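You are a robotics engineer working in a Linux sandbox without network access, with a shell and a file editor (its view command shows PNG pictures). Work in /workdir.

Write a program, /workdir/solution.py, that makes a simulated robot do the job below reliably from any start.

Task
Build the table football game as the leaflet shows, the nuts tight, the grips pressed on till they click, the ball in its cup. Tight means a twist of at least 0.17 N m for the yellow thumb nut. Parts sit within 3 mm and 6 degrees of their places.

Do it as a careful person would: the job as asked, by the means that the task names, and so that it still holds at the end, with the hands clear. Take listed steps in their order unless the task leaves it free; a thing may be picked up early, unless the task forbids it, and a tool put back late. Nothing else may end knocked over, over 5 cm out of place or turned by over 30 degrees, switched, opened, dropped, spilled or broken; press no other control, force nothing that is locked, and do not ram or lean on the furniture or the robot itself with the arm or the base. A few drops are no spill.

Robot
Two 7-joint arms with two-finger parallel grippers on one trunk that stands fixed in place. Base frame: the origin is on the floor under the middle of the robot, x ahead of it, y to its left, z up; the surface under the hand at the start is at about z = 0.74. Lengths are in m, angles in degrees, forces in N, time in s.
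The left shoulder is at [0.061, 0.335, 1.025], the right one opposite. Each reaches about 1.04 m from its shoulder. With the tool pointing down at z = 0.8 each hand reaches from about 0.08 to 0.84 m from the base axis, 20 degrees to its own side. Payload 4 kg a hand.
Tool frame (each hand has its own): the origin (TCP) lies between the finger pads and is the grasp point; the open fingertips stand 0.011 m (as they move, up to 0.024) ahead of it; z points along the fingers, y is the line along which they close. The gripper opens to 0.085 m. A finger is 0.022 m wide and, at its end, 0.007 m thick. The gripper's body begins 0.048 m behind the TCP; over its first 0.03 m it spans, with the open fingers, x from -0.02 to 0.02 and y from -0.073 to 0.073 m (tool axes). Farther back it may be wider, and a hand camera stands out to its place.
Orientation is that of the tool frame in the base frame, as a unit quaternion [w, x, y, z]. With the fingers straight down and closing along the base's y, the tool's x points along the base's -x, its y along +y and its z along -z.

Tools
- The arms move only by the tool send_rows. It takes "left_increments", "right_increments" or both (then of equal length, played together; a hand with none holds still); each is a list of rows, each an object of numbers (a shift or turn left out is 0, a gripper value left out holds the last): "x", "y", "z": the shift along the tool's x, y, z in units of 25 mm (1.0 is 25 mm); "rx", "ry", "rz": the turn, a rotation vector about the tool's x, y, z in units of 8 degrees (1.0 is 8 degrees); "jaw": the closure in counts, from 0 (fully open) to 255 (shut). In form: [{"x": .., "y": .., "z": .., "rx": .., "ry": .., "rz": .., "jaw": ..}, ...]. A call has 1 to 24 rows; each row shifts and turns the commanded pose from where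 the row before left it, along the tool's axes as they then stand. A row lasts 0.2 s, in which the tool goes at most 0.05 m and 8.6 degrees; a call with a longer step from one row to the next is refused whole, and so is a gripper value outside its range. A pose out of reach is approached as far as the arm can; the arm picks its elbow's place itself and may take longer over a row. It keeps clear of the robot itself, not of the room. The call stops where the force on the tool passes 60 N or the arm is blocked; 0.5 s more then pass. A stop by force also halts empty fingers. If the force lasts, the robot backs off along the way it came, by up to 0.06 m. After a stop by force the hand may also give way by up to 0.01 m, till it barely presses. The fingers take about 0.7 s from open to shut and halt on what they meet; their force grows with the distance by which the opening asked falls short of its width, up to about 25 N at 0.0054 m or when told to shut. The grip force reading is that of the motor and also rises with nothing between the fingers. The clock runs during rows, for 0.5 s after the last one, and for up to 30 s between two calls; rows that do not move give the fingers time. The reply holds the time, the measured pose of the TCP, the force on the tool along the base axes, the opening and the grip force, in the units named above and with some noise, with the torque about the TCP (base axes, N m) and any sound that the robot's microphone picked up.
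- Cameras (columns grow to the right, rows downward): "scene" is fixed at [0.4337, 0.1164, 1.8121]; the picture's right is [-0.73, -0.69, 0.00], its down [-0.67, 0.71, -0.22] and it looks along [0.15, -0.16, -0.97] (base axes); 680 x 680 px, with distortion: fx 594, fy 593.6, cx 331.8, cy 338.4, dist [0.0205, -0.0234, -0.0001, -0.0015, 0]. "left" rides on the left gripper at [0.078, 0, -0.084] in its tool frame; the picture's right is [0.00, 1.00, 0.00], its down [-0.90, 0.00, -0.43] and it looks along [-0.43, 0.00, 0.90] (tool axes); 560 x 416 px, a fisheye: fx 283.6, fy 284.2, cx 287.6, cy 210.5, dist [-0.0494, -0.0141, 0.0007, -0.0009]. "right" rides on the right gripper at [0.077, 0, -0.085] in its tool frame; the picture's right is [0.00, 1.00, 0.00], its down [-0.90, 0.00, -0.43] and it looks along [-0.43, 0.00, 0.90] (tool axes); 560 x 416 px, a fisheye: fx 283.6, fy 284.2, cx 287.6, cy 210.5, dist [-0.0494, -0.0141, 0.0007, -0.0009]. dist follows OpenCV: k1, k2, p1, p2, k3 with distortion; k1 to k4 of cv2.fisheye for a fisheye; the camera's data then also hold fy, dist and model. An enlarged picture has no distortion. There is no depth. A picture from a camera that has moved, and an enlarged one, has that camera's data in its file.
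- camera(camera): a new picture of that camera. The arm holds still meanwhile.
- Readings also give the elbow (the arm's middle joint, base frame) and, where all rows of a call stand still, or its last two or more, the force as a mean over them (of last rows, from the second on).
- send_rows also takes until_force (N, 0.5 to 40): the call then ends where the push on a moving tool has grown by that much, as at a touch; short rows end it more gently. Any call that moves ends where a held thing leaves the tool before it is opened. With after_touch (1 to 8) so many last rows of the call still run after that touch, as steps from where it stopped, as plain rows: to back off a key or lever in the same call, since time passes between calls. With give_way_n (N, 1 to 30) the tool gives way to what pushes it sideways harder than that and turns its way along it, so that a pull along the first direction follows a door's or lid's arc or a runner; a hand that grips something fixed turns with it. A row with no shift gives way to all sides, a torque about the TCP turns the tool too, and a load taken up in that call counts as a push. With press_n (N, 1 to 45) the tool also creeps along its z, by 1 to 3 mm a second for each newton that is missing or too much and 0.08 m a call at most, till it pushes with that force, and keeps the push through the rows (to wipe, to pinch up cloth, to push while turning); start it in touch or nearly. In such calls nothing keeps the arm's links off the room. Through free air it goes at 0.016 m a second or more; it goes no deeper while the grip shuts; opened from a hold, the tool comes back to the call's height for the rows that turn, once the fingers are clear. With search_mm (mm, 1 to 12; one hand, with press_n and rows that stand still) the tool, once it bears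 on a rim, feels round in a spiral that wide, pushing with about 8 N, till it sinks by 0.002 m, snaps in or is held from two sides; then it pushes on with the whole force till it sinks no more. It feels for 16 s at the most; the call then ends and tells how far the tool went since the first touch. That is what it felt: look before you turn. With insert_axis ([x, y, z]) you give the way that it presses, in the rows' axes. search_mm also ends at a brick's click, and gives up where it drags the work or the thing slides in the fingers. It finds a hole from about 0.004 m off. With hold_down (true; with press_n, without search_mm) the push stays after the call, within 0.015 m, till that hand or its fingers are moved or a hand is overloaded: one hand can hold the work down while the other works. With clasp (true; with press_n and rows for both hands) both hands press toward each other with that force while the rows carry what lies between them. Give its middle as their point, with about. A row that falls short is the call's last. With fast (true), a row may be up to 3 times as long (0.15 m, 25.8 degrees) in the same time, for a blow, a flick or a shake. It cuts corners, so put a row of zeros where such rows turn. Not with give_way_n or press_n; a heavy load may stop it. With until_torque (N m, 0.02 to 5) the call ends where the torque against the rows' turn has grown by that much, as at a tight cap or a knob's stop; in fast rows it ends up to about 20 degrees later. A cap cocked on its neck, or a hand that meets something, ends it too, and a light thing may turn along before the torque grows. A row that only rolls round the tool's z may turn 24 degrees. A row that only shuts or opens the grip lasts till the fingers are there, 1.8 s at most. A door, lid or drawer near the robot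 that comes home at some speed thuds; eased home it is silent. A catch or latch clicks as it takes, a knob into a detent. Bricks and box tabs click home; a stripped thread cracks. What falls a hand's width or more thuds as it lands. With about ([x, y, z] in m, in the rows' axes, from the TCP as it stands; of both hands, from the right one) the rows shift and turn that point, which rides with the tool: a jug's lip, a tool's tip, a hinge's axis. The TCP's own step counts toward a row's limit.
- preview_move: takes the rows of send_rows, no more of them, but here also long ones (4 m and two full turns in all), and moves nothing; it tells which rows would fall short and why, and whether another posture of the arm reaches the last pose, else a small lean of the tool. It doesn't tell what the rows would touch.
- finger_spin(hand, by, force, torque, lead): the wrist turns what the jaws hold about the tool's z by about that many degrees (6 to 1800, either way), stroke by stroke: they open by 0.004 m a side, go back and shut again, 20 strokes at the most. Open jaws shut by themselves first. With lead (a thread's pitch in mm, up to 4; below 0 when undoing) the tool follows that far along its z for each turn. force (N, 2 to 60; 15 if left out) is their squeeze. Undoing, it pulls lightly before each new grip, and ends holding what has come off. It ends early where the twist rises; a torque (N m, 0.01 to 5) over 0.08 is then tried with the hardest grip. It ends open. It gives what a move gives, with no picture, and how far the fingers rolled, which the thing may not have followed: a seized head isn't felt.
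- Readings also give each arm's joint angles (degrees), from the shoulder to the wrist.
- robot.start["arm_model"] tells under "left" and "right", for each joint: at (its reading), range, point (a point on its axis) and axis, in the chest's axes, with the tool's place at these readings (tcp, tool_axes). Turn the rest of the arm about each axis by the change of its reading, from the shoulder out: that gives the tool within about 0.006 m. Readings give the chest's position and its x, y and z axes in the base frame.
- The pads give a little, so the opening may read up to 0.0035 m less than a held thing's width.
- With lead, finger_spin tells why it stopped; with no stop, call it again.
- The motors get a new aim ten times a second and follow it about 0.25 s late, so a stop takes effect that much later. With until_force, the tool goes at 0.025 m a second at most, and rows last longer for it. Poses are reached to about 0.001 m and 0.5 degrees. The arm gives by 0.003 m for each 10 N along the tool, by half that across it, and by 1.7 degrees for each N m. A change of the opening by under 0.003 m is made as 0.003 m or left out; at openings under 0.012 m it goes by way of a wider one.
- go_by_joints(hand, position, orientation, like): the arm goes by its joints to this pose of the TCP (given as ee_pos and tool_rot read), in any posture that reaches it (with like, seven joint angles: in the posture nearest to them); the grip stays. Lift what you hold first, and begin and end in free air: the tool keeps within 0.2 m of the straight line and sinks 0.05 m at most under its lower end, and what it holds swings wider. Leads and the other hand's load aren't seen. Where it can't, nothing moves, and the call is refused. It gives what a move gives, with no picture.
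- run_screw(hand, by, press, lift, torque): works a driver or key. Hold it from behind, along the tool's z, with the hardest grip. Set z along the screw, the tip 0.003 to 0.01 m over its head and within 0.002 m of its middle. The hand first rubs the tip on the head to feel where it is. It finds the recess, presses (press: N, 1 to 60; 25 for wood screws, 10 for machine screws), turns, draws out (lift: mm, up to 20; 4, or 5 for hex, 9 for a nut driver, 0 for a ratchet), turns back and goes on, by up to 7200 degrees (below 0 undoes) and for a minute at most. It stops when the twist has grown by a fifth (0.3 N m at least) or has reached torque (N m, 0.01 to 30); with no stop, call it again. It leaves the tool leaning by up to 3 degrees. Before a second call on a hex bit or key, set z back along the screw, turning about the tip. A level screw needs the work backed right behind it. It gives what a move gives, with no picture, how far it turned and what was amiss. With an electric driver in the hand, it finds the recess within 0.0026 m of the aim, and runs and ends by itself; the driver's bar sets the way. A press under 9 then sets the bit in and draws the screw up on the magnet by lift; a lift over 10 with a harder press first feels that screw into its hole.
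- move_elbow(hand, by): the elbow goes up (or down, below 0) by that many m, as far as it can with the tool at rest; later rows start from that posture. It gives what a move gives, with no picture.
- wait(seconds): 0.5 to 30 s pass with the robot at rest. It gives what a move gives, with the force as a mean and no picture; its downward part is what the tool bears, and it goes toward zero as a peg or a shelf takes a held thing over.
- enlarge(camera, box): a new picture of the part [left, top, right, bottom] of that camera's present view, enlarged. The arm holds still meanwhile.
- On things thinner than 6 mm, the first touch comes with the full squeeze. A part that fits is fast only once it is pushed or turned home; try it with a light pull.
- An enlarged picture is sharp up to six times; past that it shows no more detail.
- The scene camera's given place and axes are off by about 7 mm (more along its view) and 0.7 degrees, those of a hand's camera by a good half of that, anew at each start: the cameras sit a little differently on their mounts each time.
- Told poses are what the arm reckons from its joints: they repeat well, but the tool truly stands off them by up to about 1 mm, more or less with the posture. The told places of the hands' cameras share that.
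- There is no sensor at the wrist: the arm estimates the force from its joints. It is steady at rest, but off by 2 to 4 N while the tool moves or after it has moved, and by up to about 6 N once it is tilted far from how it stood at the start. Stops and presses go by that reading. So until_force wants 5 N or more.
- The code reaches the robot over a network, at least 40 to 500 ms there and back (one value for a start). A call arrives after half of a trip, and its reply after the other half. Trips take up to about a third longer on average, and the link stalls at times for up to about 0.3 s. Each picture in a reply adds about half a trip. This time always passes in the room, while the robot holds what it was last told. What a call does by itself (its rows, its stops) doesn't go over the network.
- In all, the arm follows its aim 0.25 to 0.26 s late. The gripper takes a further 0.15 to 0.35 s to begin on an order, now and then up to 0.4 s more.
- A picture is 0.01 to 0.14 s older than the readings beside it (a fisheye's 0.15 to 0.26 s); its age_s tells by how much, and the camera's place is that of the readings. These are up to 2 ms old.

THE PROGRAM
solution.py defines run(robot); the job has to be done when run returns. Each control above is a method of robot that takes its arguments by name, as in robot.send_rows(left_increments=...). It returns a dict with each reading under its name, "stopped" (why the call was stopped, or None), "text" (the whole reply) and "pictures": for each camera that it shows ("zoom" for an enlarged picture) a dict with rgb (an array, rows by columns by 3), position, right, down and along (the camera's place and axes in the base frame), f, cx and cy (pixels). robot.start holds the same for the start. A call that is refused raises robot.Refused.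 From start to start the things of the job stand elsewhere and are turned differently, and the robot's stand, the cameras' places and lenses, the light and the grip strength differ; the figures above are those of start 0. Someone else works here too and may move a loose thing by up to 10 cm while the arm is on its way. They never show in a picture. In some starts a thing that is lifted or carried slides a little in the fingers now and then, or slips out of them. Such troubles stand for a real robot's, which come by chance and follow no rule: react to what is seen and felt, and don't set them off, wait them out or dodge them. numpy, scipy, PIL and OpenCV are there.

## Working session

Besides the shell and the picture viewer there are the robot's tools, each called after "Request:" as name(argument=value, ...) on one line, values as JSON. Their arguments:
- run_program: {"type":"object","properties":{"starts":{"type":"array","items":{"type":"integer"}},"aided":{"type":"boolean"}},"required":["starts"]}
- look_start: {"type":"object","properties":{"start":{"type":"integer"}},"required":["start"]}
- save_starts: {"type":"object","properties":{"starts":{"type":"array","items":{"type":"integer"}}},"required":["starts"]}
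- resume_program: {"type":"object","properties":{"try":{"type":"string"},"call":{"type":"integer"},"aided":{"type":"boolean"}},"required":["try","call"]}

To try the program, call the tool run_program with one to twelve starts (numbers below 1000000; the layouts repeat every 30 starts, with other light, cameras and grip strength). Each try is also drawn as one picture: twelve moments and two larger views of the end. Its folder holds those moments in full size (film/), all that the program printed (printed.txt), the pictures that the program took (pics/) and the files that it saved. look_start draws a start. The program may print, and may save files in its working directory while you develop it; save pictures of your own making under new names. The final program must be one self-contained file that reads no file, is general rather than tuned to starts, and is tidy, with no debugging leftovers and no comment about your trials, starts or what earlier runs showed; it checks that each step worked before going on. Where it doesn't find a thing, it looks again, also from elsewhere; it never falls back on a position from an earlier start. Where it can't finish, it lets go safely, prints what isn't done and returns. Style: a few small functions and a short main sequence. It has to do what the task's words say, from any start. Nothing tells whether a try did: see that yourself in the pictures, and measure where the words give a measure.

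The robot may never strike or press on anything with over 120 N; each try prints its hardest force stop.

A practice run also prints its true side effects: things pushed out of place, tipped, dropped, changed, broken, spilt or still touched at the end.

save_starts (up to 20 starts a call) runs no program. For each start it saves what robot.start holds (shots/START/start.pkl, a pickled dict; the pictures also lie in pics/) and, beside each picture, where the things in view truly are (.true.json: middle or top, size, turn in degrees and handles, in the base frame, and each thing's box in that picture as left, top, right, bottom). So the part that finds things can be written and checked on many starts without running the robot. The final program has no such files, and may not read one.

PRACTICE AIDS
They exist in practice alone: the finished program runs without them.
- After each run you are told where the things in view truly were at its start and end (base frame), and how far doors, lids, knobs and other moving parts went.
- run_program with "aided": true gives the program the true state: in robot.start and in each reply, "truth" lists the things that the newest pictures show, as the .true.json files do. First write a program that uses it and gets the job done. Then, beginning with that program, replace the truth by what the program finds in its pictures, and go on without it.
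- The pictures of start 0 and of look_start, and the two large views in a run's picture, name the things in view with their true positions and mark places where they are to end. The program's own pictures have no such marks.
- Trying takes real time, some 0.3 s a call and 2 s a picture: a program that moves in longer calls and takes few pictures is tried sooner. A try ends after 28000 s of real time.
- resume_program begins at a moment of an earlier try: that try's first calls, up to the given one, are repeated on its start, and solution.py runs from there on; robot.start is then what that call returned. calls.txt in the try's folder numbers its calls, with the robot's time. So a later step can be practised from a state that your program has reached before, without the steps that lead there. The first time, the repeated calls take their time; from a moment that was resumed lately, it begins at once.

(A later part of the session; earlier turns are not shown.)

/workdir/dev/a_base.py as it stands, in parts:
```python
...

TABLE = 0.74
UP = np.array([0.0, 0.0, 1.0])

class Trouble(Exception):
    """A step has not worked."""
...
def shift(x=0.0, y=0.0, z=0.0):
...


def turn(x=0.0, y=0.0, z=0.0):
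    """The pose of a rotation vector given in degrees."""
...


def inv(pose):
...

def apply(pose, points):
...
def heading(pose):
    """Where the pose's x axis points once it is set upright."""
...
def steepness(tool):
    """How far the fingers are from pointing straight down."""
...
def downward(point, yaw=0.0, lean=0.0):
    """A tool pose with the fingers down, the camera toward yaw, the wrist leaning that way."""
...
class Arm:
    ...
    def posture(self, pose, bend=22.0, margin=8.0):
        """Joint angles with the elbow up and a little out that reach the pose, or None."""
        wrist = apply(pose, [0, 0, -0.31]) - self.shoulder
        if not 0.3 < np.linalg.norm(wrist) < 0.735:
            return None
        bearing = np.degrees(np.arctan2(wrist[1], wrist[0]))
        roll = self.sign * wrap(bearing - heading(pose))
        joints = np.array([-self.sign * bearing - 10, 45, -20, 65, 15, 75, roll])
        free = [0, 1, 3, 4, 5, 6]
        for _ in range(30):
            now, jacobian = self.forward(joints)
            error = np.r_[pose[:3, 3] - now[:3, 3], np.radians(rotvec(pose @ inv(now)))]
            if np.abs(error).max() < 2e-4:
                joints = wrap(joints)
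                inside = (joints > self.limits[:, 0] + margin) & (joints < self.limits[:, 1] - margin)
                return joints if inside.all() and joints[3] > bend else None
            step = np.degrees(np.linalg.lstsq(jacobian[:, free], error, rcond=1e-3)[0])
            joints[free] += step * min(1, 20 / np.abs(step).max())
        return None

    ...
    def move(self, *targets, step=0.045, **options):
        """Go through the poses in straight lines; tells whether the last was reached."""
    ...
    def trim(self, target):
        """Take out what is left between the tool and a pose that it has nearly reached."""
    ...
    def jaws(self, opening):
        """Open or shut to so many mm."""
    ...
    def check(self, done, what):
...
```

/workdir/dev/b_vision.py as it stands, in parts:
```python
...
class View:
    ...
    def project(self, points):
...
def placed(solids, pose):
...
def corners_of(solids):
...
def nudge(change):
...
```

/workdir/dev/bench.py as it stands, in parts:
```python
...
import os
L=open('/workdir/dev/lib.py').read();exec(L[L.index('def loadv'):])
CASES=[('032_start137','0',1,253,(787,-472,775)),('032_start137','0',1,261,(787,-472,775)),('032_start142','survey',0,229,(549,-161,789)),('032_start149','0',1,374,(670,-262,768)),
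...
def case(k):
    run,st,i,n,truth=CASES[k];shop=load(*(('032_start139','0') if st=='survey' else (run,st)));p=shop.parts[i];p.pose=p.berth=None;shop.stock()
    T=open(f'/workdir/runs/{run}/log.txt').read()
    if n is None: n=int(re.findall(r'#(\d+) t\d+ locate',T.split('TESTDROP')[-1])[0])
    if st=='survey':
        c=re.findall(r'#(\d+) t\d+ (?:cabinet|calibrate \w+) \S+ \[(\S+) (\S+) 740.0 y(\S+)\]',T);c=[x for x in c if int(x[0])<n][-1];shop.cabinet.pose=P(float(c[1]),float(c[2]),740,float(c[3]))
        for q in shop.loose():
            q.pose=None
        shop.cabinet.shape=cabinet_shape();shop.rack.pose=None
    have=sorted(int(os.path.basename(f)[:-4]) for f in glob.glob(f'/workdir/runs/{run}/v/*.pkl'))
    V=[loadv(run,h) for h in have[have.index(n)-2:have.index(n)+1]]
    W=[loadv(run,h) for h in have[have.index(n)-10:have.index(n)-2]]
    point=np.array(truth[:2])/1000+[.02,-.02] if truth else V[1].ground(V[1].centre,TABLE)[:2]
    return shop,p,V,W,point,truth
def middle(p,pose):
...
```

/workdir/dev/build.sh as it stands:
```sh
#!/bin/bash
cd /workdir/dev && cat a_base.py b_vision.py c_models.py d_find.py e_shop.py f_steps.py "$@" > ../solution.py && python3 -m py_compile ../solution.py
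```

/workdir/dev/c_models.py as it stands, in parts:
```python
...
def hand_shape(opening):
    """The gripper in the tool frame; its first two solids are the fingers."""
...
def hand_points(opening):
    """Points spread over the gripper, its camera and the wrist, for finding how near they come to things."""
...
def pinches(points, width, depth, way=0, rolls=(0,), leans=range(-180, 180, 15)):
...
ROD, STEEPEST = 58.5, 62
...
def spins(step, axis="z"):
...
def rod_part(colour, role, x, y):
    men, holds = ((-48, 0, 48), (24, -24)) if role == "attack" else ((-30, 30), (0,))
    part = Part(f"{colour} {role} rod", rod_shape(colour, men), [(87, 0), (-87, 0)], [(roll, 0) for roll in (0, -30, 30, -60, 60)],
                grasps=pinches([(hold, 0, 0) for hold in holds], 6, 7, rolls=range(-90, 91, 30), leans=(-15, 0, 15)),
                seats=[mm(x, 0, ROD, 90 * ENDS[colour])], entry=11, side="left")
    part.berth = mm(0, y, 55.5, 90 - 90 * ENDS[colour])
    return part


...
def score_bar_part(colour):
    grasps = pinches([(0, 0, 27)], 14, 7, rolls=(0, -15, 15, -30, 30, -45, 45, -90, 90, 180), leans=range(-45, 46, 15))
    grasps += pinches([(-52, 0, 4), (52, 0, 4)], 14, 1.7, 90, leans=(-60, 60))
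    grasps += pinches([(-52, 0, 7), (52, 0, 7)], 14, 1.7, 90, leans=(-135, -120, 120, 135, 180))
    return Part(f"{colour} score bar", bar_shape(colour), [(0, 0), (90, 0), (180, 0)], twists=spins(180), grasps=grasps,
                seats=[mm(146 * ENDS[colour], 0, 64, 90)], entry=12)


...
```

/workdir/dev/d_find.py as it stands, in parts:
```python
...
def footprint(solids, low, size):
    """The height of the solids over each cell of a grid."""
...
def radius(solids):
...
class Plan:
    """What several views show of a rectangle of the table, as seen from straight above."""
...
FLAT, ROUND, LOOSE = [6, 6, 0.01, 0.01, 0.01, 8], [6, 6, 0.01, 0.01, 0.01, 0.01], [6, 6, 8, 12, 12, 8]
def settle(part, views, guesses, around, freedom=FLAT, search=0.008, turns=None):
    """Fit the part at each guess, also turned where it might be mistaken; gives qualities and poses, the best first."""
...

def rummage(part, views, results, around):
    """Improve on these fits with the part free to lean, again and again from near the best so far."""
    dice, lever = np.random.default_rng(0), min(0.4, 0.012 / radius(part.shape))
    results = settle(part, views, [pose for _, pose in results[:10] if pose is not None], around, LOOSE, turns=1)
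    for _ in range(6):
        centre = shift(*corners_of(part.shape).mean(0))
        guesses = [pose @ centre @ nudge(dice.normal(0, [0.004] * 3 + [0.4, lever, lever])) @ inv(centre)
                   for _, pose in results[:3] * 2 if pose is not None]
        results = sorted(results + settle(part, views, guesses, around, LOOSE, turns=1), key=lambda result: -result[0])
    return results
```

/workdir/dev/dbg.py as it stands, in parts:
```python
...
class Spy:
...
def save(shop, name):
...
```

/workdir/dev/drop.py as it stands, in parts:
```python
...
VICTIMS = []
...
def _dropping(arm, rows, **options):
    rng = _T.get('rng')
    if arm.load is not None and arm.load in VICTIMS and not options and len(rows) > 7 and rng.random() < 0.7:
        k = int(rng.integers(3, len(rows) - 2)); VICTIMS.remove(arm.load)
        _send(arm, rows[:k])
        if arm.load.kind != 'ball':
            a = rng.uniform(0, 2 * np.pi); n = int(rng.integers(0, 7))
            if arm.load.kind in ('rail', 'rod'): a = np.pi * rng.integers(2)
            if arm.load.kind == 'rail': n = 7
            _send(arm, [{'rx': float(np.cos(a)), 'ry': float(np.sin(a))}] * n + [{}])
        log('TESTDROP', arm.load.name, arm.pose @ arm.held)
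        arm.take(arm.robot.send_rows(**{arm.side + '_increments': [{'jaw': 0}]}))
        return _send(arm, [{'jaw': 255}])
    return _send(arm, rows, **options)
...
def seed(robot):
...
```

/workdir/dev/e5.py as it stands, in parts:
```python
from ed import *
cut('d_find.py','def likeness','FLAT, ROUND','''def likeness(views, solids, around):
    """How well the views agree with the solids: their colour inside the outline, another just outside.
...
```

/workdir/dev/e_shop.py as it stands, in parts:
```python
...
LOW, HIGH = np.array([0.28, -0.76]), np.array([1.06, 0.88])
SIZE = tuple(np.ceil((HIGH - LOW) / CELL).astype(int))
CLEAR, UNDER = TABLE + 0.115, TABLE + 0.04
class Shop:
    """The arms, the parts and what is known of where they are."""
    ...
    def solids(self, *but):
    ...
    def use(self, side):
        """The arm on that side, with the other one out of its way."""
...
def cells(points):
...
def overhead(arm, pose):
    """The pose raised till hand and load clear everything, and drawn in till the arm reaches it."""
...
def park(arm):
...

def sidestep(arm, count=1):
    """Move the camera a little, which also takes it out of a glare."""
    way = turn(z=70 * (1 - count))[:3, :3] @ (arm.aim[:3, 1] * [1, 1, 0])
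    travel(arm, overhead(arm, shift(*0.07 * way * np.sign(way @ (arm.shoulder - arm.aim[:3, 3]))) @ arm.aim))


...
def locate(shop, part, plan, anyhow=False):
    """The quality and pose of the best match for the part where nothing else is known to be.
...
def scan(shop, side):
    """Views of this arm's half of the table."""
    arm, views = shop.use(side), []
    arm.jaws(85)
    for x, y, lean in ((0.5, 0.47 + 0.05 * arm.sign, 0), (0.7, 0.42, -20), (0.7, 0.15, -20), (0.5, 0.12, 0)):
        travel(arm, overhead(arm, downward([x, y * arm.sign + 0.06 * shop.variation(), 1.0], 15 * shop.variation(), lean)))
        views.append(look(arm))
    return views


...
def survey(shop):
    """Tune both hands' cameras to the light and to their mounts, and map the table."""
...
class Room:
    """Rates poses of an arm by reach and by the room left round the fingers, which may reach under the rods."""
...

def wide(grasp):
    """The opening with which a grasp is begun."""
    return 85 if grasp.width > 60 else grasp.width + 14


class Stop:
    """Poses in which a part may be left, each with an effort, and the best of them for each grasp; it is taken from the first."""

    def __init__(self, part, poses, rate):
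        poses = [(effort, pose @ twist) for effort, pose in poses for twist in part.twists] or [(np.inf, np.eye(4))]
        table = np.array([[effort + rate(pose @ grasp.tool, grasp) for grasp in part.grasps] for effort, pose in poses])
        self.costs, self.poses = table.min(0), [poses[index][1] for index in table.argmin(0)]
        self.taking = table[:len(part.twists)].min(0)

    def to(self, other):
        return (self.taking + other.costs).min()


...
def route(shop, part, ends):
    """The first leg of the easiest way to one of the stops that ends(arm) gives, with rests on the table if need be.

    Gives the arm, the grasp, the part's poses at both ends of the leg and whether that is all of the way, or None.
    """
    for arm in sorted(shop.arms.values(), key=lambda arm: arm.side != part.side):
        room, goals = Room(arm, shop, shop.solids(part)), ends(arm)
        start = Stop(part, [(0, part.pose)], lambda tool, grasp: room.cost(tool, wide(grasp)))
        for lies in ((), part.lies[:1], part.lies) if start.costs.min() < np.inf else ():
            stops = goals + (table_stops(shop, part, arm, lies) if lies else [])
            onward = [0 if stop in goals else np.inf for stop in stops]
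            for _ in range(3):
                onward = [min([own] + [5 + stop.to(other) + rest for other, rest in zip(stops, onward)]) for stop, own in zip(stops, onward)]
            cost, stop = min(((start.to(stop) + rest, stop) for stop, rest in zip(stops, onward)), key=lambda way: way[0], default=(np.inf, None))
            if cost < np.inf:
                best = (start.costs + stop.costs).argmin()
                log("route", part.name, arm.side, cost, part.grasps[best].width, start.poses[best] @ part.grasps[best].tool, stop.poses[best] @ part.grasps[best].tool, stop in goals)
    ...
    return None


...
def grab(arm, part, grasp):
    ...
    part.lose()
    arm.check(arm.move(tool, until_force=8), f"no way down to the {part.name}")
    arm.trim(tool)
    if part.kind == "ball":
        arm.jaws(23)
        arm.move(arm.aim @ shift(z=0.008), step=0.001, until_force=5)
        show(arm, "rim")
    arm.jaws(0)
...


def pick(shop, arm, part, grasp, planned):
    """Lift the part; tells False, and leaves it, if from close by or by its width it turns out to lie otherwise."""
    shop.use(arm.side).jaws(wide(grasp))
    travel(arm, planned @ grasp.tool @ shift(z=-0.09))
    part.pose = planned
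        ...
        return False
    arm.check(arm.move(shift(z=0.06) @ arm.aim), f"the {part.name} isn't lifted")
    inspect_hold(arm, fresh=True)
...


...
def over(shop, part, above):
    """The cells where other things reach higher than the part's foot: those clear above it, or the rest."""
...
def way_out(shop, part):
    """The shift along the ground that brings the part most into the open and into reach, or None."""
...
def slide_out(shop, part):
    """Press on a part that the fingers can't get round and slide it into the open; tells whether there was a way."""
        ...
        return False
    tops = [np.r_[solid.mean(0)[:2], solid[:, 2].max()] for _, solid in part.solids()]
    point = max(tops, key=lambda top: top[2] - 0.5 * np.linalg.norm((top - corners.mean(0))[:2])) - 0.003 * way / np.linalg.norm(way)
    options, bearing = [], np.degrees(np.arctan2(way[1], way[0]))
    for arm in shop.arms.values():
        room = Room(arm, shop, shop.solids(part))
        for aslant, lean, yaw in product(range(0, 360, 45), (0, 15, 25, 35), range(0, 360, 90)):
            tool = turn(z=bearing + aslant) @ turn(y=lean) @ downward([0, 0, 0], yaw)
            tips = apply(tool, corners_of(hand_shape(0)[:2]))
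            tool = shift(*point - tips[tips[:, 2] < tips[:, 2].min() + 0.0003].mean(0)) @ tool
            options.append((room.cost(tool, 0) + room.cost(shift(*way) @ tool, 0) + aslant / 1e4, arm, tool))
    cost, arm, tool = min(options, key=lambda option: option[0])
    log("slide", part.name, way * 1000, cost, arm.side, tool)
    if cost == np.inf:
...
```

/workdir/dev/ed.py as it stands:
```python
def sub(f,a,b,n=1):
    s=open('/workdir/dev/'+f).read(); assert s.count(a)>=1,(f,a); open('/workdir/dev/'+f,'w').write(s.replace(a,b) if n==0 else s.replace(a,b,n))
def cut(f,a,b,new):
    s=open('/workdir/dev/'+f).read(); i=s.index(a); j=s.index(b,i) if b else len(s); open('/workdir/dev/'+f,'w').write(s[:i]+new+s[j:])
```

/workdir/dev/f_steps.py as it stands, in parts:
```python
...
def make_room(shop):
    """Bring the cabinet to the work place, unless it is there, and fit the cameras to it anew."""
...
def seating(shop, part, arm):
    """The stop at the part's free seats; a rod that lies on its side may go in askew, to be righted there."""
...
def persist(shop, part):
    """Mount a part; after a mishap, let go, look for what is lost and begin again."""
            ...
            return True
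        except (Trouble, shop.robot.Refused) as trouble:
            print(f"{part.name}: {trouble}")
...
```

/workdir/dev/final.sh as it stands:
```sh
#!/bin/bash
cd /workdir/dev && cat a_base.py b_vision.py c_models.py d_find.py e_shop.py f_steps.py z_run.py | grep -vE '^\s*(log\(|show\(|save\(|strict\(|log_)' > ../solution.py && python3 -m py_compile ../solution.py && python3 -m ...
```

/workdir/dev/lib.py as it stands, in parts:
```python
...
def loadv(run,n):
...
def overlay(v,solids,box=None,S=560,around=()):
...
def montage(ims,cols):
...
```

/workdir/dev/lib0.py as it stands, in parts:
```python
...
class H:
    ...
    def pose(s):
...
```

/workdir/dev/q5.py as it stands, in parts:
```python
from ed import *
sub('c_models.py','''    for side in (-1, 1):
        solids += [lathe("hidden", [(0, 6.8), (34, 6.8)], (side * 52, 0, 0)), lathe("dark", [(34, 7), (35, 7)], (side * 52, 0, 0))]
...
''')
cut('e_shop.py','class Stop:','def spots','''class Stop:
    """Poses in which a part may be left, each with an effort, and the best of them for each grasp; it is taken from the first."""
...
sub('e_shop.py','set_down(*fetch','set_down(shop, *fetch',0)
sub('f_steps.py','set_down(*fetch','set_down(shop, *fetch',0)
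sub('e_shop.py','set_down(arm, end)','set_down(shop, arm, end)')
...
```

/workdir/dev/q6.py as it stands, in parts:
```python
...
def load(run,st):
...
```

```bash
cd /workdir/dev; cat > e6.py <<'EOF'
from ed import *
sub('a_base.py','''        if not 0.3 < np.linalg.norm(wrist) < 0.735:
''','''        if not 0.3 < np.linalg.norm(wrist) < 0.735 or abs(wrist[1] + self.shoulder[1]) > SIDEWAYS:
''')
sub('a_base.py','TABLE = 0.74\n','TABLE, SIDEWAYS = 0.74, 0.69\n')
sub('a_base.py','''"""Joint angles with the elbow up and a little out that reach the pose, or None."""''','''"""Joint angles that reach the pose with the elbow up and a little out and the wrist off the room's walls, or None."""''')
sub('e_shop.py','''def sidestep(''','''def spread(arm):
    """Rise clear of everything and open the fingers, so that they hide little."""
    if arm.opening < 0.08:
        arm.move(overhead(arm, arm.aim))
        arm.jaws(85)


def sidestep(''')
sub('e_shop.py','''    arm, views = shop.use(side), []
    arm.jaws(85)
''','''    arm, views = shop.use(side), []
    spread(arm)
''')
sub('e_shop.py','''    arm.jaws(85)
    for yaw in np.array''','''    spread(arm)
    for yaw in np.array''')
cut('e_shop.py','def wide(grasp)','class Stop','''def wide(grasp):
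    """The opening with which a grasp is begun where there is room."""
    return 85 if grasp.width > 60 else grasp.width + 14


def entering(room, tool, grasp):
    """The cost of beginning a grasp and the opening for it, which is narrow only if it has to be."""
    cost = room.cost(tool, wide(grasp))
    return (cost, wide(grasp)) if cost < np.inf else (8 + room.cost(tool, grasp.width + 7), grasp.width + 7)


''')
sub('e_shop.py','''start = Stop(part, [(0, part.pose)], lambda tool, grasp: room.cost(tool, wide(grasp)))''','''start = Stop(part, [(0, part.pose)], lambda tool, grasp: entering(room, tool, grasp)[0])''')
sub('e_shop.py','''def pick(shop, arm, part, grasp, planned):
    """Lift the part; tells False, and leaves it, if from close by or by its width it turns out to lie otherwise."""
    shop.use(arm.side).jaws(wide(grasp))
''','''def pick(shop, arm, part, grasp, planned):
    """Lift the part; tells False, and leaves it, if from close by or by its width it turns out to lie otherwise."""
    shop.use(arm.side).jaws(entering(Room(arm, shop, shop.solids(part)), planned @ grasp.tool, grasp)[1])
''')
sub('e_shop.py','''    arm.trim(tool)
    if part.kind == "ball":
''','''    arm.trim(tool)
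    if np.linalg.norm(arm.force) > 13:
        raise Trouble(f"the fingers bear on something by the {part.name}")
    if part.kind == "ball":
''')
sub('e_shop.py','''arm.check(arm.move(shift(z=0.06) @ arm.aim), f"the {part.name} isn't lifted")''','''arm.check(arm.move(shift(z=0.06) @ arm.aim, until_force=15), f"the {part.name} isn't lifted")''')
sub('c_models.py','''men, holds = ((-48, 0, 48), (24, -24)) if role == "attack" else ((-30, 30), (0,))''','''men, holds = ((-48, 0, 48), (24, -24, 80, -80)) if role == "attack" else ((-30, 30), (0, 80, -80))''')
sub('f_steps.py','except (Trouble, shop.robot.Refused) as trouble:','except (Trouble, ValueError, cv2.error, shop.robot.Refused) as trouble:')
EOF
python3 e6.py; cat > q9.py <<'EOF'
import sys
exec(open('/workdir/dev/bench.py').read().split("if __name__=='__main__':\n    ims")[0])
def log(*a): print(*[np.round(x[:3,3]*1000).tolist()+[round(steepness(x))] if getattr(x,'shape',0)==(4,4) else x for x in a])
import pickle
for k in map(int,A):
    shop,p,V,W,point,truth=case(k);reach=.11+radius(p.shape);t=time.time()
    f='/tmp/pose%d.pkl'%k
    if not os.path.exists(f):
        L=log;log=lambda *a:0
        pickle.dump(locate(shop,p,Plan(V,point-reach,point+reach,shop.solids()),anyhow=True),open(f,'wb'));log=L
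    q,p.pose=pickle.load(open(f,'rb'))
    covered=(over(shop, p, True) * footprint(p.solids(), LOW, SIZE)).any()
    print('CASE',k,p.name,q,middle(p,p.pose),heading(p.pose),'covered',covered);t=time.time()
    leg=route(shop,p,lambda arm: seating(shop,p,arm))
    print(' leg',leg is not None,'way',way_out(shop,p),'%.0fs'%(time.time()-t))
EOF
timeout 570 python3 q9.py 4 5 6 7
```

```text
CASE 4 blue score bar 0.38477952437210805 [472.  -8. 785.] 31.00591664211403 covered False
 leg False way None 0s
CASE 5 blue grip 0.8555984643073735 [635. -52. 749.] -155.0188541238361 covered False
 leg False way [ 0.05 -0.01  0.  ] 0s
CASE 6 red defence rod 0.4830774407571987 [651. 214. 791.] 179.6989357630247 covered False
route red defence rod left 16.400410757928427 6 [661.0, 223.0, 819.0, 31] [516.0, 51.0, 813.0, 30] True
 leg True way None 0s
CASE 7 blue defence rod 0.40176047225122746 [524.  61. 797.] 0.5868205018720469 covered False
route blue defence rod left 10.730216544093667 6 [514.0, 65.0, 828.0, 8] [513.0, -154.0, 816.0, 0] True
 leg True way None 0s
```

```bash
cd /workdir/dev; cat > e7.py <<'EOF'
from ed import *
cut('e_shop.py','''    tops = [np.r_[solid.mean(0)''','''    cost, arm, tool = min(options''','''    tops = [np.r_[solid.mean(0)[:2], solid[:, 2].max()] for _, solid in part.solids()]
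    middle = max(tops, key=lambda top: top[2] - 0.5 * np.linalg.norm((top - corners.mean(0))[:2])) - 0.003 * way / np.linalg.norm(way)
    reach = 0.014 * part.pose[:3, 0] * [1, 1, 0] * (part.kind not in ("nut", "ball"))
    options, bearing = [], np.degrees(np.arctan2(way[1], way[0]))
    for arm in shop.arms.values():
        room = Room(arm, shop, shop.solids(part))
        for aside, aslant, lean, yaw in product((0, -1, 1), range(0, 360, 45), (0, 15, 25, 35, 48), range(0, 360, 90)):
            tool = turn(z=bearing + aslant) @ turn(y=lean) @ downward([0, 0, 0], yaw)
            tips = apply(tool, corners_of(hand_shape(0)[:2]))
            tool = shift(*middle + aside * reach - tips[tips[:, 2] < tips[:, 2].min() + 0.0003].mean(0)) @ tool
            options.append((room.cost(tool, 0) + room.cost(shift(*way) @ tool, 0) + 3 * abs(aside) + aslant / 1e4, arm, tool))
''')
sub('c_models.py','''    grasps += pinches([(-52, 0, 4)''','''    grasps += pinches([(-22, 0, 27), (22, 0, 27)], 14, 5, rolls=(-45, 45, -90, 90, -135, 135, 180), leans=(-25, 0, 25))
    grasps += pinches([(-52, 0, 4)''')
EOF
python3 e7.py; cat >> q9.py <<'EOF'
    if leg is None:
        class X(Exception): pass
        def use(s): raise X
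        shop.use=use
        try: print(' slide',slide_out(shop,p))
        except X: print(' slide feasible')
EOF
timeout 570 python3 q9.py 4 5
```

```text
CASE 4 blue score bar 0.38477952437210805 [472.  -8. 785.] 31.00591664211403 covered False
 leg False way None 0s
 slide False
CASE 5 blue grip 0.8555984643073735 [635. -52. 749.] -155.0188541238361 covered False
 leg False way [ 0.05 -0.01  0.  ] 0s
slide blue grip [ 54.09 -14.49   0.  ] 10.50962924186197 right [638.0, -48.0, 783.0, 15]
 slide feasible
```

```bash
cd /workdir/dev; cat > q8.py <<'EOF'
import sys
exec(open('/workdir/dev/bench.py').read().split("if __name__=='__main__':\n    ims")[0])
import pickle
shop,p,V,W,point,truth=case(4)
q,pose=pickle.load(open('/tmp/pose4.pkl','rb'))
ims=[]
for v in V:
    c=v.project(pose[:3,3]);ims.append(overlay(v,placed(p.shape,pose),box=(c[0]-110,c[1]-110,c[0]+110,c[1]+110),S=400))
montage(ims,3)
EOF
python3 q8.py
```

```text
(no output)
```

View /workdir/dev/v.png

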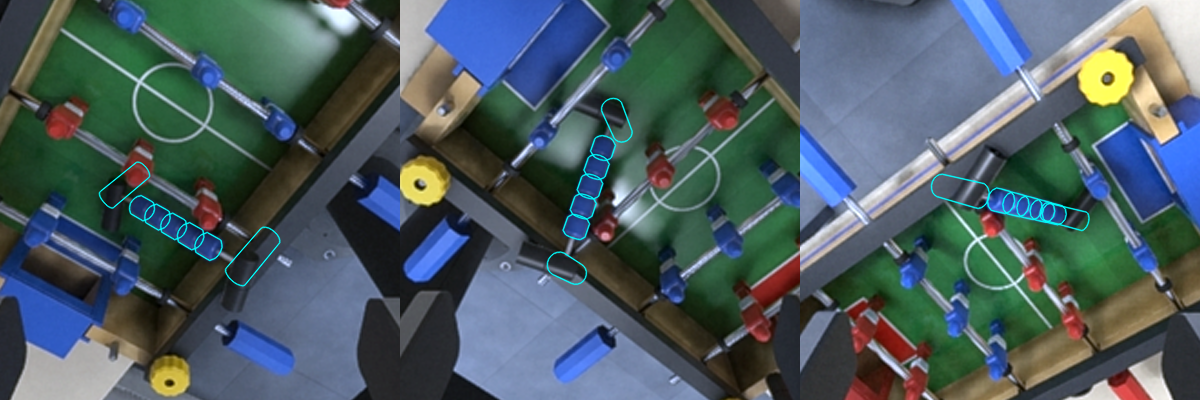

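```bash
cd /workdir/dev; cat > e7.py <<'EOF'
from ed import *
cut('d_find.py','def rummage',None,'''def rummage(part, views, results, around):
    """Improve on these fits with the part free to lean, again and again from near the best so far or rolled over."""
    dice, lever = np.random.default_rng(0), min(0.4, 0.012 / radius(part.shape))
    centre = shift(*corners_of(part.shape).mean(0))
    results = settle(part, views, [pose for _, pose in results[:10] if pose is not None], around, LOOSE, turns=1)
    for count in range(7):
        changes = [nudge(dice.normal(0, [0.004] * 3 + [0.4, lever, lever])) for _ in range(6)]
        tries = zip(results[:1] * 7, spins(45, "x")[1:]) if count == 3 else zip(results[:3] * 2, changes)
        guesses = [pose @ centre @ change @ inv(centre) for (_, pose), change in tries if pose is not None]
        results = sorted(results + settle(part, views, guesses, around, LOOSE, turns=1), key=lambda result: -result[0])
    return results
''')
EOF
python3 e7.py; rm /tmp/pose4.pkl; timeout 570 python3 q9.py 4; python3 q8.py
```

```text
CASE 4 blue score bar 0.38362656155067204 [471.   6. 790.] -10.948082402667948 covered False
 leg False way None 0s
 slide False
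```

View /workdir/dev/v.png

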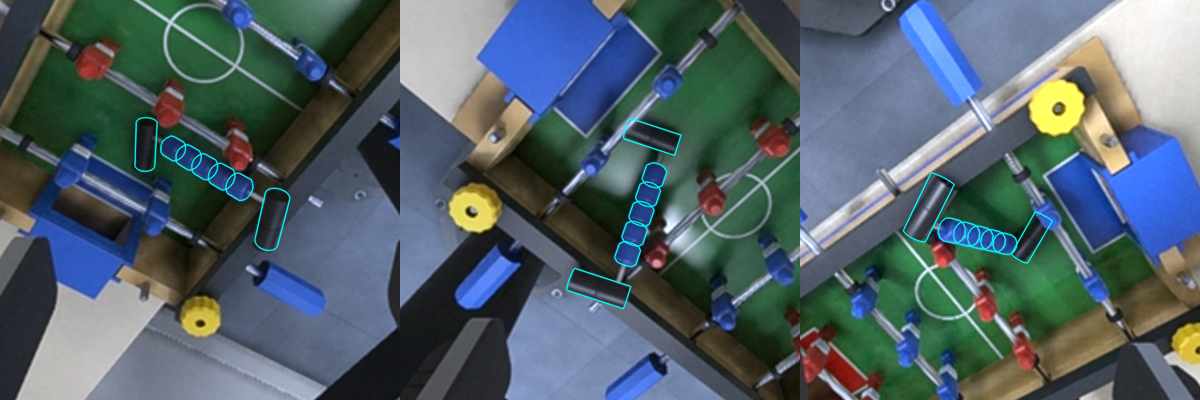

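```bash
cd /workdir/dev; cat > q10.py <<'EOF'
import sys
exec(open('/workdir/dev/bench.py').read().split("if __name__=='__main__':\n    ims")[0])
import pickle
shop,p,V,W,point,truth=case(4)
q,p.pose=pickle.load(open('/tmp/pose4.pkl','rb'))
print(p.pose)
for arm in shop.arms.values():
    room=Room(arm,shop,shop.solids(p))
    rows=[]
    for tw in p.twists:
      for g in p.grasps:
        tool=p.pose@tw@g.tool
        if steepness(tool)>STEEPEST: continue
        pts=apply(tool,hand_points(21));under=cells(pts)+((pts[:,2]>UNDER)*1,)
        pen=room.layers[0][0][under]-pts[:,2]
        rows.append((round(pen.max()*1000,1),int((pen>0).sum()),(g.tool[:3,3]*1000).round().tolist(),round(steepness(tool)),arm.posture(tool) is not None,room.cost(tool,21),(pts[pen.argmax()]*1000).round().tolist()))
    for r in sorted(rows,key=lambda r:r[0])[:8]: print(arm.side,r)
EOF
python3 q10.py
```

```text
[[ 0.74  0.5   0.45  0.46]
 [ 0.29  0.36 -0.88  0.02]
 [-0.61  0.78  0.12  0.79]
 [ 0.    0.    0.    1.  ]]
left (np.float64(5.2), 26, [-52.0, 20.0, 15.0], 42, False, inf, [435.0, -2.0, 811.0])
left (np.float64(5.2), 26, [-52.0, 20.0, 15.0], 42, False, inf, [435.0, -2.0, 811.0])
left (np.float64(5.6), 36, [52.0, -20.0, 15.0], 42, False, inf, [434.0, -2.0, 810.0])
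left (np.float64(5.6), 36, [52.0, -20.0, 15.0], 42, False, inf, [434.0, -2.0, 810.0])
left (np.float64(7.8), 20, [-4.0, 21.0, 27.0], 24, True, inf, [476.0, -21.0, 794.0])
left (np.float64(7.8), 20, [-4.0, 21.0, 27.0], 24, True, inf, [476.0, -21.0, 794.0])
left (np.float64(10.6), 8, [14.0, 20.0, 27.0], 15, True, inf, [488.0, 40.0, 804.0])
left (np.float64(10.6), 8, [14.0, 20.0, 27.0], 15, True, inf, [488.0, 40.0, 804.0])
right (np.float64(5.2), 26, [-52.0, 20.0, 15.0], 42, True, inf, [435.0, -2.0, 811.0])
right (np.float64(5.2), 26, [-52.0, 20.0, 15.0], 42, True, inf, [435.0, -2.0, 811.0])
right (np.float64(5.6), 36, [52.0, -20.0, 15.0], 42, True, inf, [434.0, -2.0, 810.0])
right (np.float64(5.6), 36, [52.0, -20.0, 15.0], 42, True, inf, [434.0, -2.0, 810.0])
right (np.float64(7.8), 20, [-4.0, 21.0, 27.0], 24, True, inf, [476.0, -21.0, 794.0])
right (np.float64(7.8), 20, [-4.0, 21.0, 27.0], 24, True, inf, [476.0, -21.0, 794.0])
right (np.float64(10.6), 8, [14.0, 20.0, 27.0], 15, True, inf, [488.0, 40.0, 804.0])
right (np.float64(10.6), 8, [14.0, 20.0, 27.0], 15, True, inf, [488.0, 40.0, 804.0])
```

```bash
cd /workdir/dev; cat > e7.py <<'EOF'
from ed import *
sub('c_models.py','''    grasps += pinches([(-52, 0, 4)''','''    grasps += pinches([(-52, 0, 17.5), (52, 0, 17.5)], 35, 2, rolls=(-90, 90), leans=(-30, 0, 30))
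    grasps += pinches([(-52, 0, 4)''')
EOF
python3 e7.py; timeout 300 python3 q9.py 4; (timeout 270 python3 sim.py 0 6 9 13 > /tmp/s1.txt & timeout 270 python3 sim.py 3 18 21 27 > /tmp/s2.txt; wait; cat /tmp/s1.txt /tmp/s2.txt); grep -E "STATE 17" ../runs/030*/log.txt | cut -c1-80
```

```text
CASE 4 blue score bar 0.38362656155067204 [471.   6. 790.] -10.948082402667948 covered False
route blue score bar right 24.534504248450393 35 [434.0, -5.0, 843.0, 11] [493.0, -408.0, 765.0, 30] False
 leg True way None 27s
0 51s | y-87 goal30/30w61>0/0w61 nut15/15>0/0 nut15/15>0/0 grip15/15 grip15/15
6 54s | y-93 nut15/15>0/0 nut15/15>0/0 b1.0 grip15/15
9 50s clr:goal0/0w42 | y93 nut15/15>0/0 nut15/15>0/0 grip15/15
13 37s clr:goal0/0w74 clr:goal0/0w42 | y93 nut15/15>0/0 grip15/15
3 61s clr:goal0/0w74 | y-93 nut15/15>0/0 nut15/15>0/0 b1.0
18 69s | y87 goal15/15w74>0/0w61 nut15/15>0/0 grip15/15
21 52s | y93 goal15/15w42 nut15/15>0/0 grip15/15
27 42s clr:goal0/0w42 | y-93 nut15/15>0/0 nut15/15>0/0 b1.0
../runs/030_start120/log.txt:#742 t2140 STATE 17
../runs/030_start121/log.txt:#766 t2263 STATE 17
../runs/030_start122/log.txt:#757 t2317 STATE 17
../runs/030_start123/log.txt:#770 t2230 STATE 17
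../runs/030_start125/log.txt:#793 t2228 STATE 17
../runs/030_start127/log.txt:#816 t2265 STATE 17
../runs/030_start129/log.txt:#758 t2125 STATE 17
../runs/030_start132/log.txt:#789 t2270 STATE 17
../runs/030_start134/log.txt:#795 t2181 STATE 17
../runs/030_start135/log.txt:#764 t2152 STATE 17
```

```bash
cd /workdir/dev; cat > x10.py <<'EOF'
MAXT=3
def run(robot):
    rng=seed(robot);shop=Shop(Spy(robot))
    survey(shop);make_room(shop);save(shop,'room')
    p=shop.parts[18];VICTIMS.append(p)
    if persist(shop,p): log('DONE')
    for a in shop.arms.values(): park(a)
EOF
sed -i 's/rng.random() < 0.7/rng.random() < 0.9/' drop.py; ./build.sh dbg.py drop.py x10.py
```

```text
(no output)
```

Request:
run_program(starts=[0,5,8,16])

```text
start 0: the program crashed; ended at 192 s after 68 calls; force stops 0; side effects: tf rail1 is still touched; picture: runs/033_start0/film.png
truly, at the start (base frame, m): football cabinet middle [0.683, -0.043, 0.784], turned -88.0 degrees; red defence rod middle [0.663, 0.234, 0.783], turned -90.0 degrees; blue attack rod middle [0.686, 0.194, 0.783], turned 90.0 degrees; red attack rod middle [0.663, 0.326, 0.783], turned -90.0 degrees; blue defence rod middle [0.686, 0.286, 0.783], turned 90.0 degrees; red goal middle [0.89, -0.215, 0.766], turned 156.0 degrees; red score bar middle [0.501, -0.505, 0.757], turned -135.0 degrees; top rail middle [0.464, -0.017, 0.746], turned 95.0 degrees; blue goal middle [0.548, -0.305, 0.766], turned 161.0 degrees; blue score bar middle [0.464, -0.246, 0.757], turned -31.0 degrees; top rail middle [0.533, -0.057, 0.746], turned -92.0 degrees; small ball middle [0.573, 0.26, 0.795], turned -90.0 degrees; red rod grip middle [0.788, -0.298, 0.749], turned -80.0 degrees; blue rod grip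 middle [0.712, -0.348, 0.749], turned 60.0 degrees; red rod grip middle [0.622, -0.45, 0.749], turned -70.0 degrees; blue rod grip middle [0.529, -0.41, 0.749], turned 81.0 degrees
truly, at the end (base frame, m): football cabinet middle [0.683, -0.043, 0.784], turned -88.0 degrees; red defence rod middle [0.663, 0.234, 0.783], turned -90.0 degrees; blue attack rod middle [0.686, 0.194, 0.783], turned 90.0 degrees; red attack rod middle [0.663, 0.326, 0.783], turned -90.0 degrees; blue defence rod middle [0.686, 0.286, 0.783], turned 90.0 degrees; red goal middle [0.89, -0.215, 0.766], turned 156.0 degrees; red score bar middle [0.501, -0.505, 0.757], turned -135.0 degrees; top rail middle [0.464, -0.017, 0.746], turned 95.0 degrees; blue goal middle [0.548, -0.305, 0.766], turned 161.0 degrees; blue score bar middle [0.598, -0.554, 0.757], turned -31.0 degrees; top rail middle [0.518, -0.115, 0.746], turned -94.0 degrees; small ball middle [0.573, 0.26, 0.795], turned -90.0 degrees; red rod grip middle [0.788, -0.298, 0.749], turned -80.0 degrees; blue rod grip middle [0.712, -0.348, 0.749], turned 60.0 degrees; red rod grip middle [0.622, -0.45, 0.749], turned -70.0 degrees; blue rod grip middle [0.529, -0.41, 0.749], turned 81.0 degrees
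Traceback (most recent call last):
  File "solution.py", line 1800, in run
    survey(shop);make_room(shop);save(shop,'room')
                 ~~~~~~~~~^^^^^^
  File "solution.py", line 1417, in make_room
    if clear_way(shop):
       ~~~~~~~~~^^^^^^
  File "solution.py", line 1352, in clear_way
    set_down(shop, *fetch(shop, part, aside(shop, part)))
                    ~~~~~^^^^^^^^^^^^^^^^^^^^^^^^^^^^^^^
  File "solution.py", line 1316, in fetch
    if pick(shop, arm, part, grasp, start):
       ~~~~^^^^^^^^^^^^^^^^^^^^^^^^^^^^^^^
  File "solution.py", line 1183, in pick
    grab(arm, part, grasp)
    ~~~~^^^^^^^^^^^^^^^^^^
  File "solution.py", line 1159, in grab
    arm.check(arm.move(tool, until_force=8), f"no way down to the {part.name}")
    ~~~~~~~~~^^^^^^^^^^^^^^^^^^^^^^^^^^^^^^^^^^^^^^^^^^^^^^^^^^^^^^^^^^^^^^^^^^
  File "solution.py", line 225, in check
    raise Trouble(f"{what} ({(self.reply['stopped'] or 'the hand fell short').split(';')[0]})")
<run_path>.Trouble: no way down to the top rail (stopped in row 2 (left hand): the force on the tool changed by as much as was asked)

start 5: the program crashed; ended at 137 s after 54 calls; force stops 0; side effects: none; picture: runs/033_start5/film.png
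truly, at the start (base frame, m): football cabinet middle [0.71, 0.066, 0.784], turned -89.0 degrees; red defence rod middle [0.664, 0.334, 0.783], turned -90.0 degrees; blue attack rod middle [0.686, 0.294, 0.783], turned 90.0 degrees; red attack rod middle [0.664, 0.426, 0.783], turned -90.0 degrees; blue defence rod middle [0.686, 0.386, 0.783], turned 90.0 degrees; red goal middle [0.651, -0.177, 0.766], turned 123.0 degrees; red score bar middle [0.55, -0.468, 0.757], turned -74.0 degrees; top rail middle [0.479, 0.033, 0.746], turned -90.0 degrees; blue goal middle [0.84, -0.167, 0.766], turned 92.0 degrees; blue score bar middle [0.585, -0.248, 0.757], turned 86.0 degrees; top rail middle [0.561, 0.063, 0.746], turned -89.0 degrees; small ball middle [0.573, 0.36, 0.795], turned -90.0 degrees; red rod grip middle [0.796, -0.232, 0.749], turned -75.0 degrees; blue rod grip middle [0.742, -0.296, 0.749], turned 112.0 degrees; red rod grip middle [0.671, -0.31, 0.749], turned -69.0 degrees; blue rod grip middle [0.464, -0.314, 0.749], turned 62.0 degrees
truly, at the end (base frame, m): football cabinet middle [0.71, 0.066, 0.784], turned -89.0 degrees; red defence rod middle [0.664, 0.334, 0.783], turned -90.0 degrees; blue attack rod middle [0.686, 0.294, 0.783], turned 90.0 degrees; red attack rod middle [0.664, 0.426, 0.783], turned -90.0 degrees; blue defence rod middle [0.686, 0.386, 0.783], turned 90.0 degrees; red goal middle [0.717, -0.193, 0.766], turned 120.0 degrees; red score bar middle [0.55, -0.468, 0.757], turned -74.0 degrees; top rail middle [0.479, 0.033, 0.746], turned -90.0 degrees; blue goal middle [0.84, -0.167, 0.766], turned 92.0 degrees; blue score bar middle [0.585, -0.248, 0.757], turned 86.0 degrees; top rail middle [0.561, 0.063, 0.746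], turned -89.0 degrees; small ball middle [0.573, 0.36, 0.795], turned -90.0 degrees; red rod grip middle [0.796, -0.232, 0.749], turned -75.0 degrees; blue rod grip middle [0.742, -0.296, 0.749], turned 112.0 degrees; red rod grip middle [0.671, -0.31, 0.749], turned -69.0 degrees; blue rod grip middle [0.464, -0.314, 0.749], turned 62.0 degrees
Traceback (most recent call last):
  File "solution.py", line 1800, in run
    survey(shop);make_room(shop);save(shop,'room')
                 ~~~~~~~~~^^^^^^
  File "solution.py", line 1417, in make_room
    if clear_way(shop):
       ~~~~~~~~~^^^^^^
  File "solution.py", line 1352, in clear_way
    set_down(shop, *fetch(shop, part, aside(shop, part)))
                    ~~~~~^^^^^^^^^^^^^^^^^^^^^^^^^^^^^^^
  File "solution.py", line 1316, in fetch
    if pick(shop, arm, part, grasp, start):
       ~~~~^^^^^^^^^^^^^^^^^^^^^^^^^^^^^^^
  File "solution.py", line 1183, in pick
    grab(arm, part, grasp)
    ~~~~^^^^^^^^^^^^^^^^^^
  File "solution.py", line 1170, in grab
    raise Trouble(f"the fingers missed the {part.name}")
<run_path>.Trouble: the fingers missed the red goal

start 8: the program ran to its end; ended at 817 s after 331 calls; force stops 0; side effects: none; picture: runs/033_start8/film.png
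truly, at the start (base frame, m): football cabinet middle [0.715, 0.151, 0.784], turned -68.0 degrees; red defence rod middle [0.663, 0.434, 0.783], turned -90.0 degrees; blue attack rod middle [0.686, 0.394, 0.783], turned 90.0 degrees; red attack rod middle [0.663, 0.526, 0.783], turned -90.0 degrees; blue defence rod middle [0.686, 0.486, 0.783], turned 90.0 degrees; red goal middle [0.593, -0.119, 0.766], turned 159.0 degrees; red score bar middle [0.651, -0.407, 0.757], turned 31.0 degrees; top rail middle [0.462, 0.202, 0.746], turned 89.0 degrees; blue goal middle [0.848, -0.181, 0.766], turned 149.0 degrees; blue score bar middle [0.819, -0.309, 0.757], turned 71.0 degrees; top rail middle [0.517, 0.179, 0.746], turned -91.0 degrees; small ball middle [0.573, 0.46, 0.795], turned -90.0 degrees; red rod grip middle [0.726, -0.111, 0.749], turned -127.0 degrees; blue rod grip middle [0.733, -0.192, 0.749], turned 103.0 degrees; red rod grip middle [0.474, -0.142, 0.749], turned -118.0 degrees; blue rod grip middle [0.545, -0.22, 0.749], turned 119.0 degrees
truly, at the end (base frame, m): football cabinet middle [0.497, -0.053, 0.784], turned -89.0 degrees; red defence rod middle [0.663, 0.434, 0.783], turned -90.0 degrees; blue attack rod middle [0.686, 0.394, 0.783], turned 90.0 degrees; red attack rod middle [0.663, 0.526, 0.783], turned -90.0 degrees; blue defence rod middle [0.686, 0.486, 0.783], turned 90.0 degrees; red goal middle [0.689, -0.28, 0.766], turned 159.0 degrees; red score bar middle [0.651, -0.407, 0.757], turned 31.0 degrees; top rail middle [0.442, 0.369, 0.746], turned 90.0 degrees; blue goal middle [0.848, -0.181, 0.766], turned 149.0 degrees; blue score bar middle [0.819, -0.309, 0.757], turned 71.0 degrees; top rail middle [0.492, 0.545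, 0.746], turned 90.0 degrees; small ball middle [0.546, 0.343, 0.749], turned -90.0 degrees; red rod grip middle [0.588, -0.421, 0.75], turned -127.0 degrees; blue rod grip middle [0.728, -0.379, 0.749], turned 58.0 degrees; red rod grip middle [0.472, -0.404, 0.749], turned -118.0 degrees; blue rod grip middle [0.553, -0.341, 0.749], turned 164.0 degrees
small ball: the small ball slipped out of the fingers
small ball: the small ball isn't found
small ball: the small ball isn't found
small ball: the small ball isn't found

start 16: the program crashed; ended at 302 s after 109 calls; force stops 0; side effects: none; picture: runs/033_start16/film.png
truly, at the start (base frame, m): football cabinet middle [0.78, 0.023, 0.784], turned -85.0 degrees; red defence rod middle [0.714, 0.334, 0.783], turned -90.0 degrees; blue attack rod middle [0.736, 0.294, 0.783], turned 90.0 degrees; red attack rod middle [0.714, 0.426, 0.783], turned -90.0 degrees; blue defence rod middle [0.736, 0.386, 0.783], turned 90.0 degrees; red goal middle [0.703, -0.446, 0.766], turned -114.0 degrees; red score bar middle [0.543, -0.194, 0.757], turned 2.0 degrees; top rail middle [0.533, 0.066, 0.746], turned -90.0 degrees; blue goal middle [0.863, -0.25, 0.766], turned 129.0 degrees; blue score bar middle [0.593, -0.197, 0.757], turned 16.0 degrees; top rail middle [0.585, 0.101, 0.746], turned -86.0 degrees; small ball middle [0.623, 0.36, 0.795], turned -90.0 degrees; red rod grip middle [0.764, -0.215, 0.749], turned -90.0 degrees; blue rod grip middle [0.706, -0.321, 0.749], turned 57.0 degrees; red rod grip middle [0.597, -0.288, 0.749], turned -91.0 degrees; blue rod grip middle [0.514, -0.314, 0.749], turned 95.0 degrees
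truly, at the end (base frame, m): football cabinet middle [0.78, 0.023, 0.784], turned -85.0 degrees; red defence rod middle [0.714, 0.334, 0.783], turned -90.0 degrees; blue attack rod middle [0.736, 0.294, 0.783], turned 90.0 degrees; red attack rod middle [0.714, 0.426, 0.783], turned -90.0 degrees; blue defence rod middle [0.736, 0.386, 0.783], turned 90.0 degrees; red goal middle [0.703, -0.446, 0.766], turned -114.0 degrees; red score bar middle [0.589, -0.399, 0.757], turned -133.0 degrees; top rail middle [0.533, 0.066, 0.746], turned -90.0 degrees; blue goal middle [0.863, -0.25, 0.766], turned 129.0 degrees; blue score bar middle [0.541, -0.525, 0.757], turned -164.0 degrees; top rail middle [0.585, 0.1, 0.746], turned -86.0 degrees; small ball middle [0.623, 0.36, 0.795], turned -90.0 degrees; red rod grip middle [0.647, -0.516, 0.749], turned -45.0 degrees; blue rod grip middle [0.706, -0.321, 0.749], turned 57.0 degrees; red rod grip middle [0.597, -0.288, 0.749], turned -91.0 degrees; blue rod grip middle [0.514, -0.314, 0.749], turned 95.0 degrees
Traceback (most recent call last):
  File "solution.py", line 1800, in run
    survey(shop);make_room(shop);save(shop,'room')
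                 ~~~~~~~~~^^^^^^
  File "solution.py", line 1417, in make_room
    if clear_way(shop):
       ~~~~~~~~~^^^^^^
  File "solution.py", line 1352, in clear_way
    set_down(shop, *fetch(shop, part, aside(shop, part)))
                    ~~~~~^^^^^^^^^^^^^^^^^^^^^^^^^^^^^^^
  File "solution.py", line 1316, in fetch
    if pick(shop, arm, part, grasp, start):
       ~~~~^^^^^^^^^^^^^^^^^^^^^^^^^^^^^^^
  File "solution.py", line 1188, in pick
    arm.check(arm.move(shift(z=0.06) @ arm.aim, until_force=15), f"the {part.name} isn't lifted")
              ~~~~~~~~^^^^^^^^^^^^^^^^^^^^^^^^^^^^^^^^^^^^^^^^^
  File "solution.py", line 175, in move
    if self.send(rows[first:first + 24], **options)["stopped"]:
       ~~~~~~~~~^^^^^^^^^^^^^^^^^^^^^^^^^^^^^^^^^^^
  File "solution.py", line 1792, in _dropping
    return _send(arm, rows, **options)
  File "solution.py", line 164, in send
    raise Trouble(f"the {part.name} slipped out of the fingers")
<run_path>.Trouble: the top rail slipped out of the fingers
```

```bash
cd /workdir/dev; grep -E "TESTDROP|TROUBLE|locate small|STATE" ../runs/033_start8/log.txt | cut -c1-200; cat > q11.py <<'EOF'
import sys,glob,os
exec(open('/workdir/dev/lib.py').read())
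run='033_start8';have=sorted(int(os.path.basename(f)[:-4]) for f in glob.glob(f'/workdir/runs/{run}/v/*.pkl'))
ims=[];pt=np.array([.546,.343,.7495])
for h in have:
    if h<215 or len(ims)>=12: continue
    v=loadv(run,h);c=v.project(pt)
    if (c<30).any() or (c>530).any(): continue
    r=v.focal*.03/np.linalg.norm(v.pose[:3,3]-pt)
    im=overlay(v,[],box=(c[0]-r,c[1]-r,c[0]+r,c[1]+r),S=200);cv2.putText(im,'%d %.2f'%(h,v.rgb[int(c[1]),int(c[0])].mean()),(4,16),0,0.5,(255,0,255),1);ims.append(im)
montage(ims,6)
EOF
python3 q11.py
```

```text
#230 t581 STATE room
#245 t611 TESTDROP small ball [545.8 343.0 871.8 y0.3 s0.1]
#247 t614 TROUBLE the small ball slipped out of the fingers
#275 t668 locate small ball (0.03583,[628.1 428.0 795.4 y75.0]) (0.02731,[665.8 428.3 795.4 y45.1]) (0.02064,[631.8 421.1 811.4 y45.5]) tilted (0.03673,[628.9 428.2 794.3 y75.5 s88.7]) (0.03673,[628.9
#275 t668 locate small ball (0.0375,[466.4 74.0 795.4 y29.8]) (0,None) (-0,[574.0 538.0 749.4 y45.0]) tilted (0.02757,[466.3 75.9 795.7 y118.6 s70.7]) (0.0246,[466.9 74.0 800.2 y-7.2 s66.8])
#275 t668 TROUBLE the small ball isn't found
#303 t742 locate small ball (0.06465,[590.7 447.6 795.4 y75.6]) (0.03006,[634.1 410.3 795.4 y45.7]) (0.02474,[587.4 446.8 811.4 y75.8]) tilted (0.1288,[592.5 453.2 790.2 y75.9 s33.1]) (0.1093,[589.7 4
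#303 t742 locate small ball (0.0706,[426.4 60.3 811.4 y75.1]) (0.04245,[432.5 -97.1 811.4 y45.0]) (0.007843,[402.6 -74.4 795.4 y30.0]) tilted (0.111,[423.6 58.8 803.7 y121.7 s76.1]) (0.1055,[422.7 58.
#303 t742 TROUBLE the small ball isn't found
#331 t816 locate small ball (0.05691,[590.8 448.6 795.4 y75.8]) (0.02791,[628.4 427.5 795.4 y74.8]) (0.01462,[644.0 448.1 811.4 y45.1]) tilted (0.06801,[589.2 442.6 800.5 y76.8 s9.0]) (0.06546,[589.3 
#331 t816 locate small ball (0.05414,[431.8 92.5 811.4 y44.9]) (0,None) (-0,[574.0 496.0 749.4 y45.0]) tilted (0.1217,[427.4 92.2 805.4 y72.2 s29.1]) (0.1216,[428.6 93.3 804.5 y-157.6 s85.1])
#331 t816 TROUBLE the small ball isn't found
```

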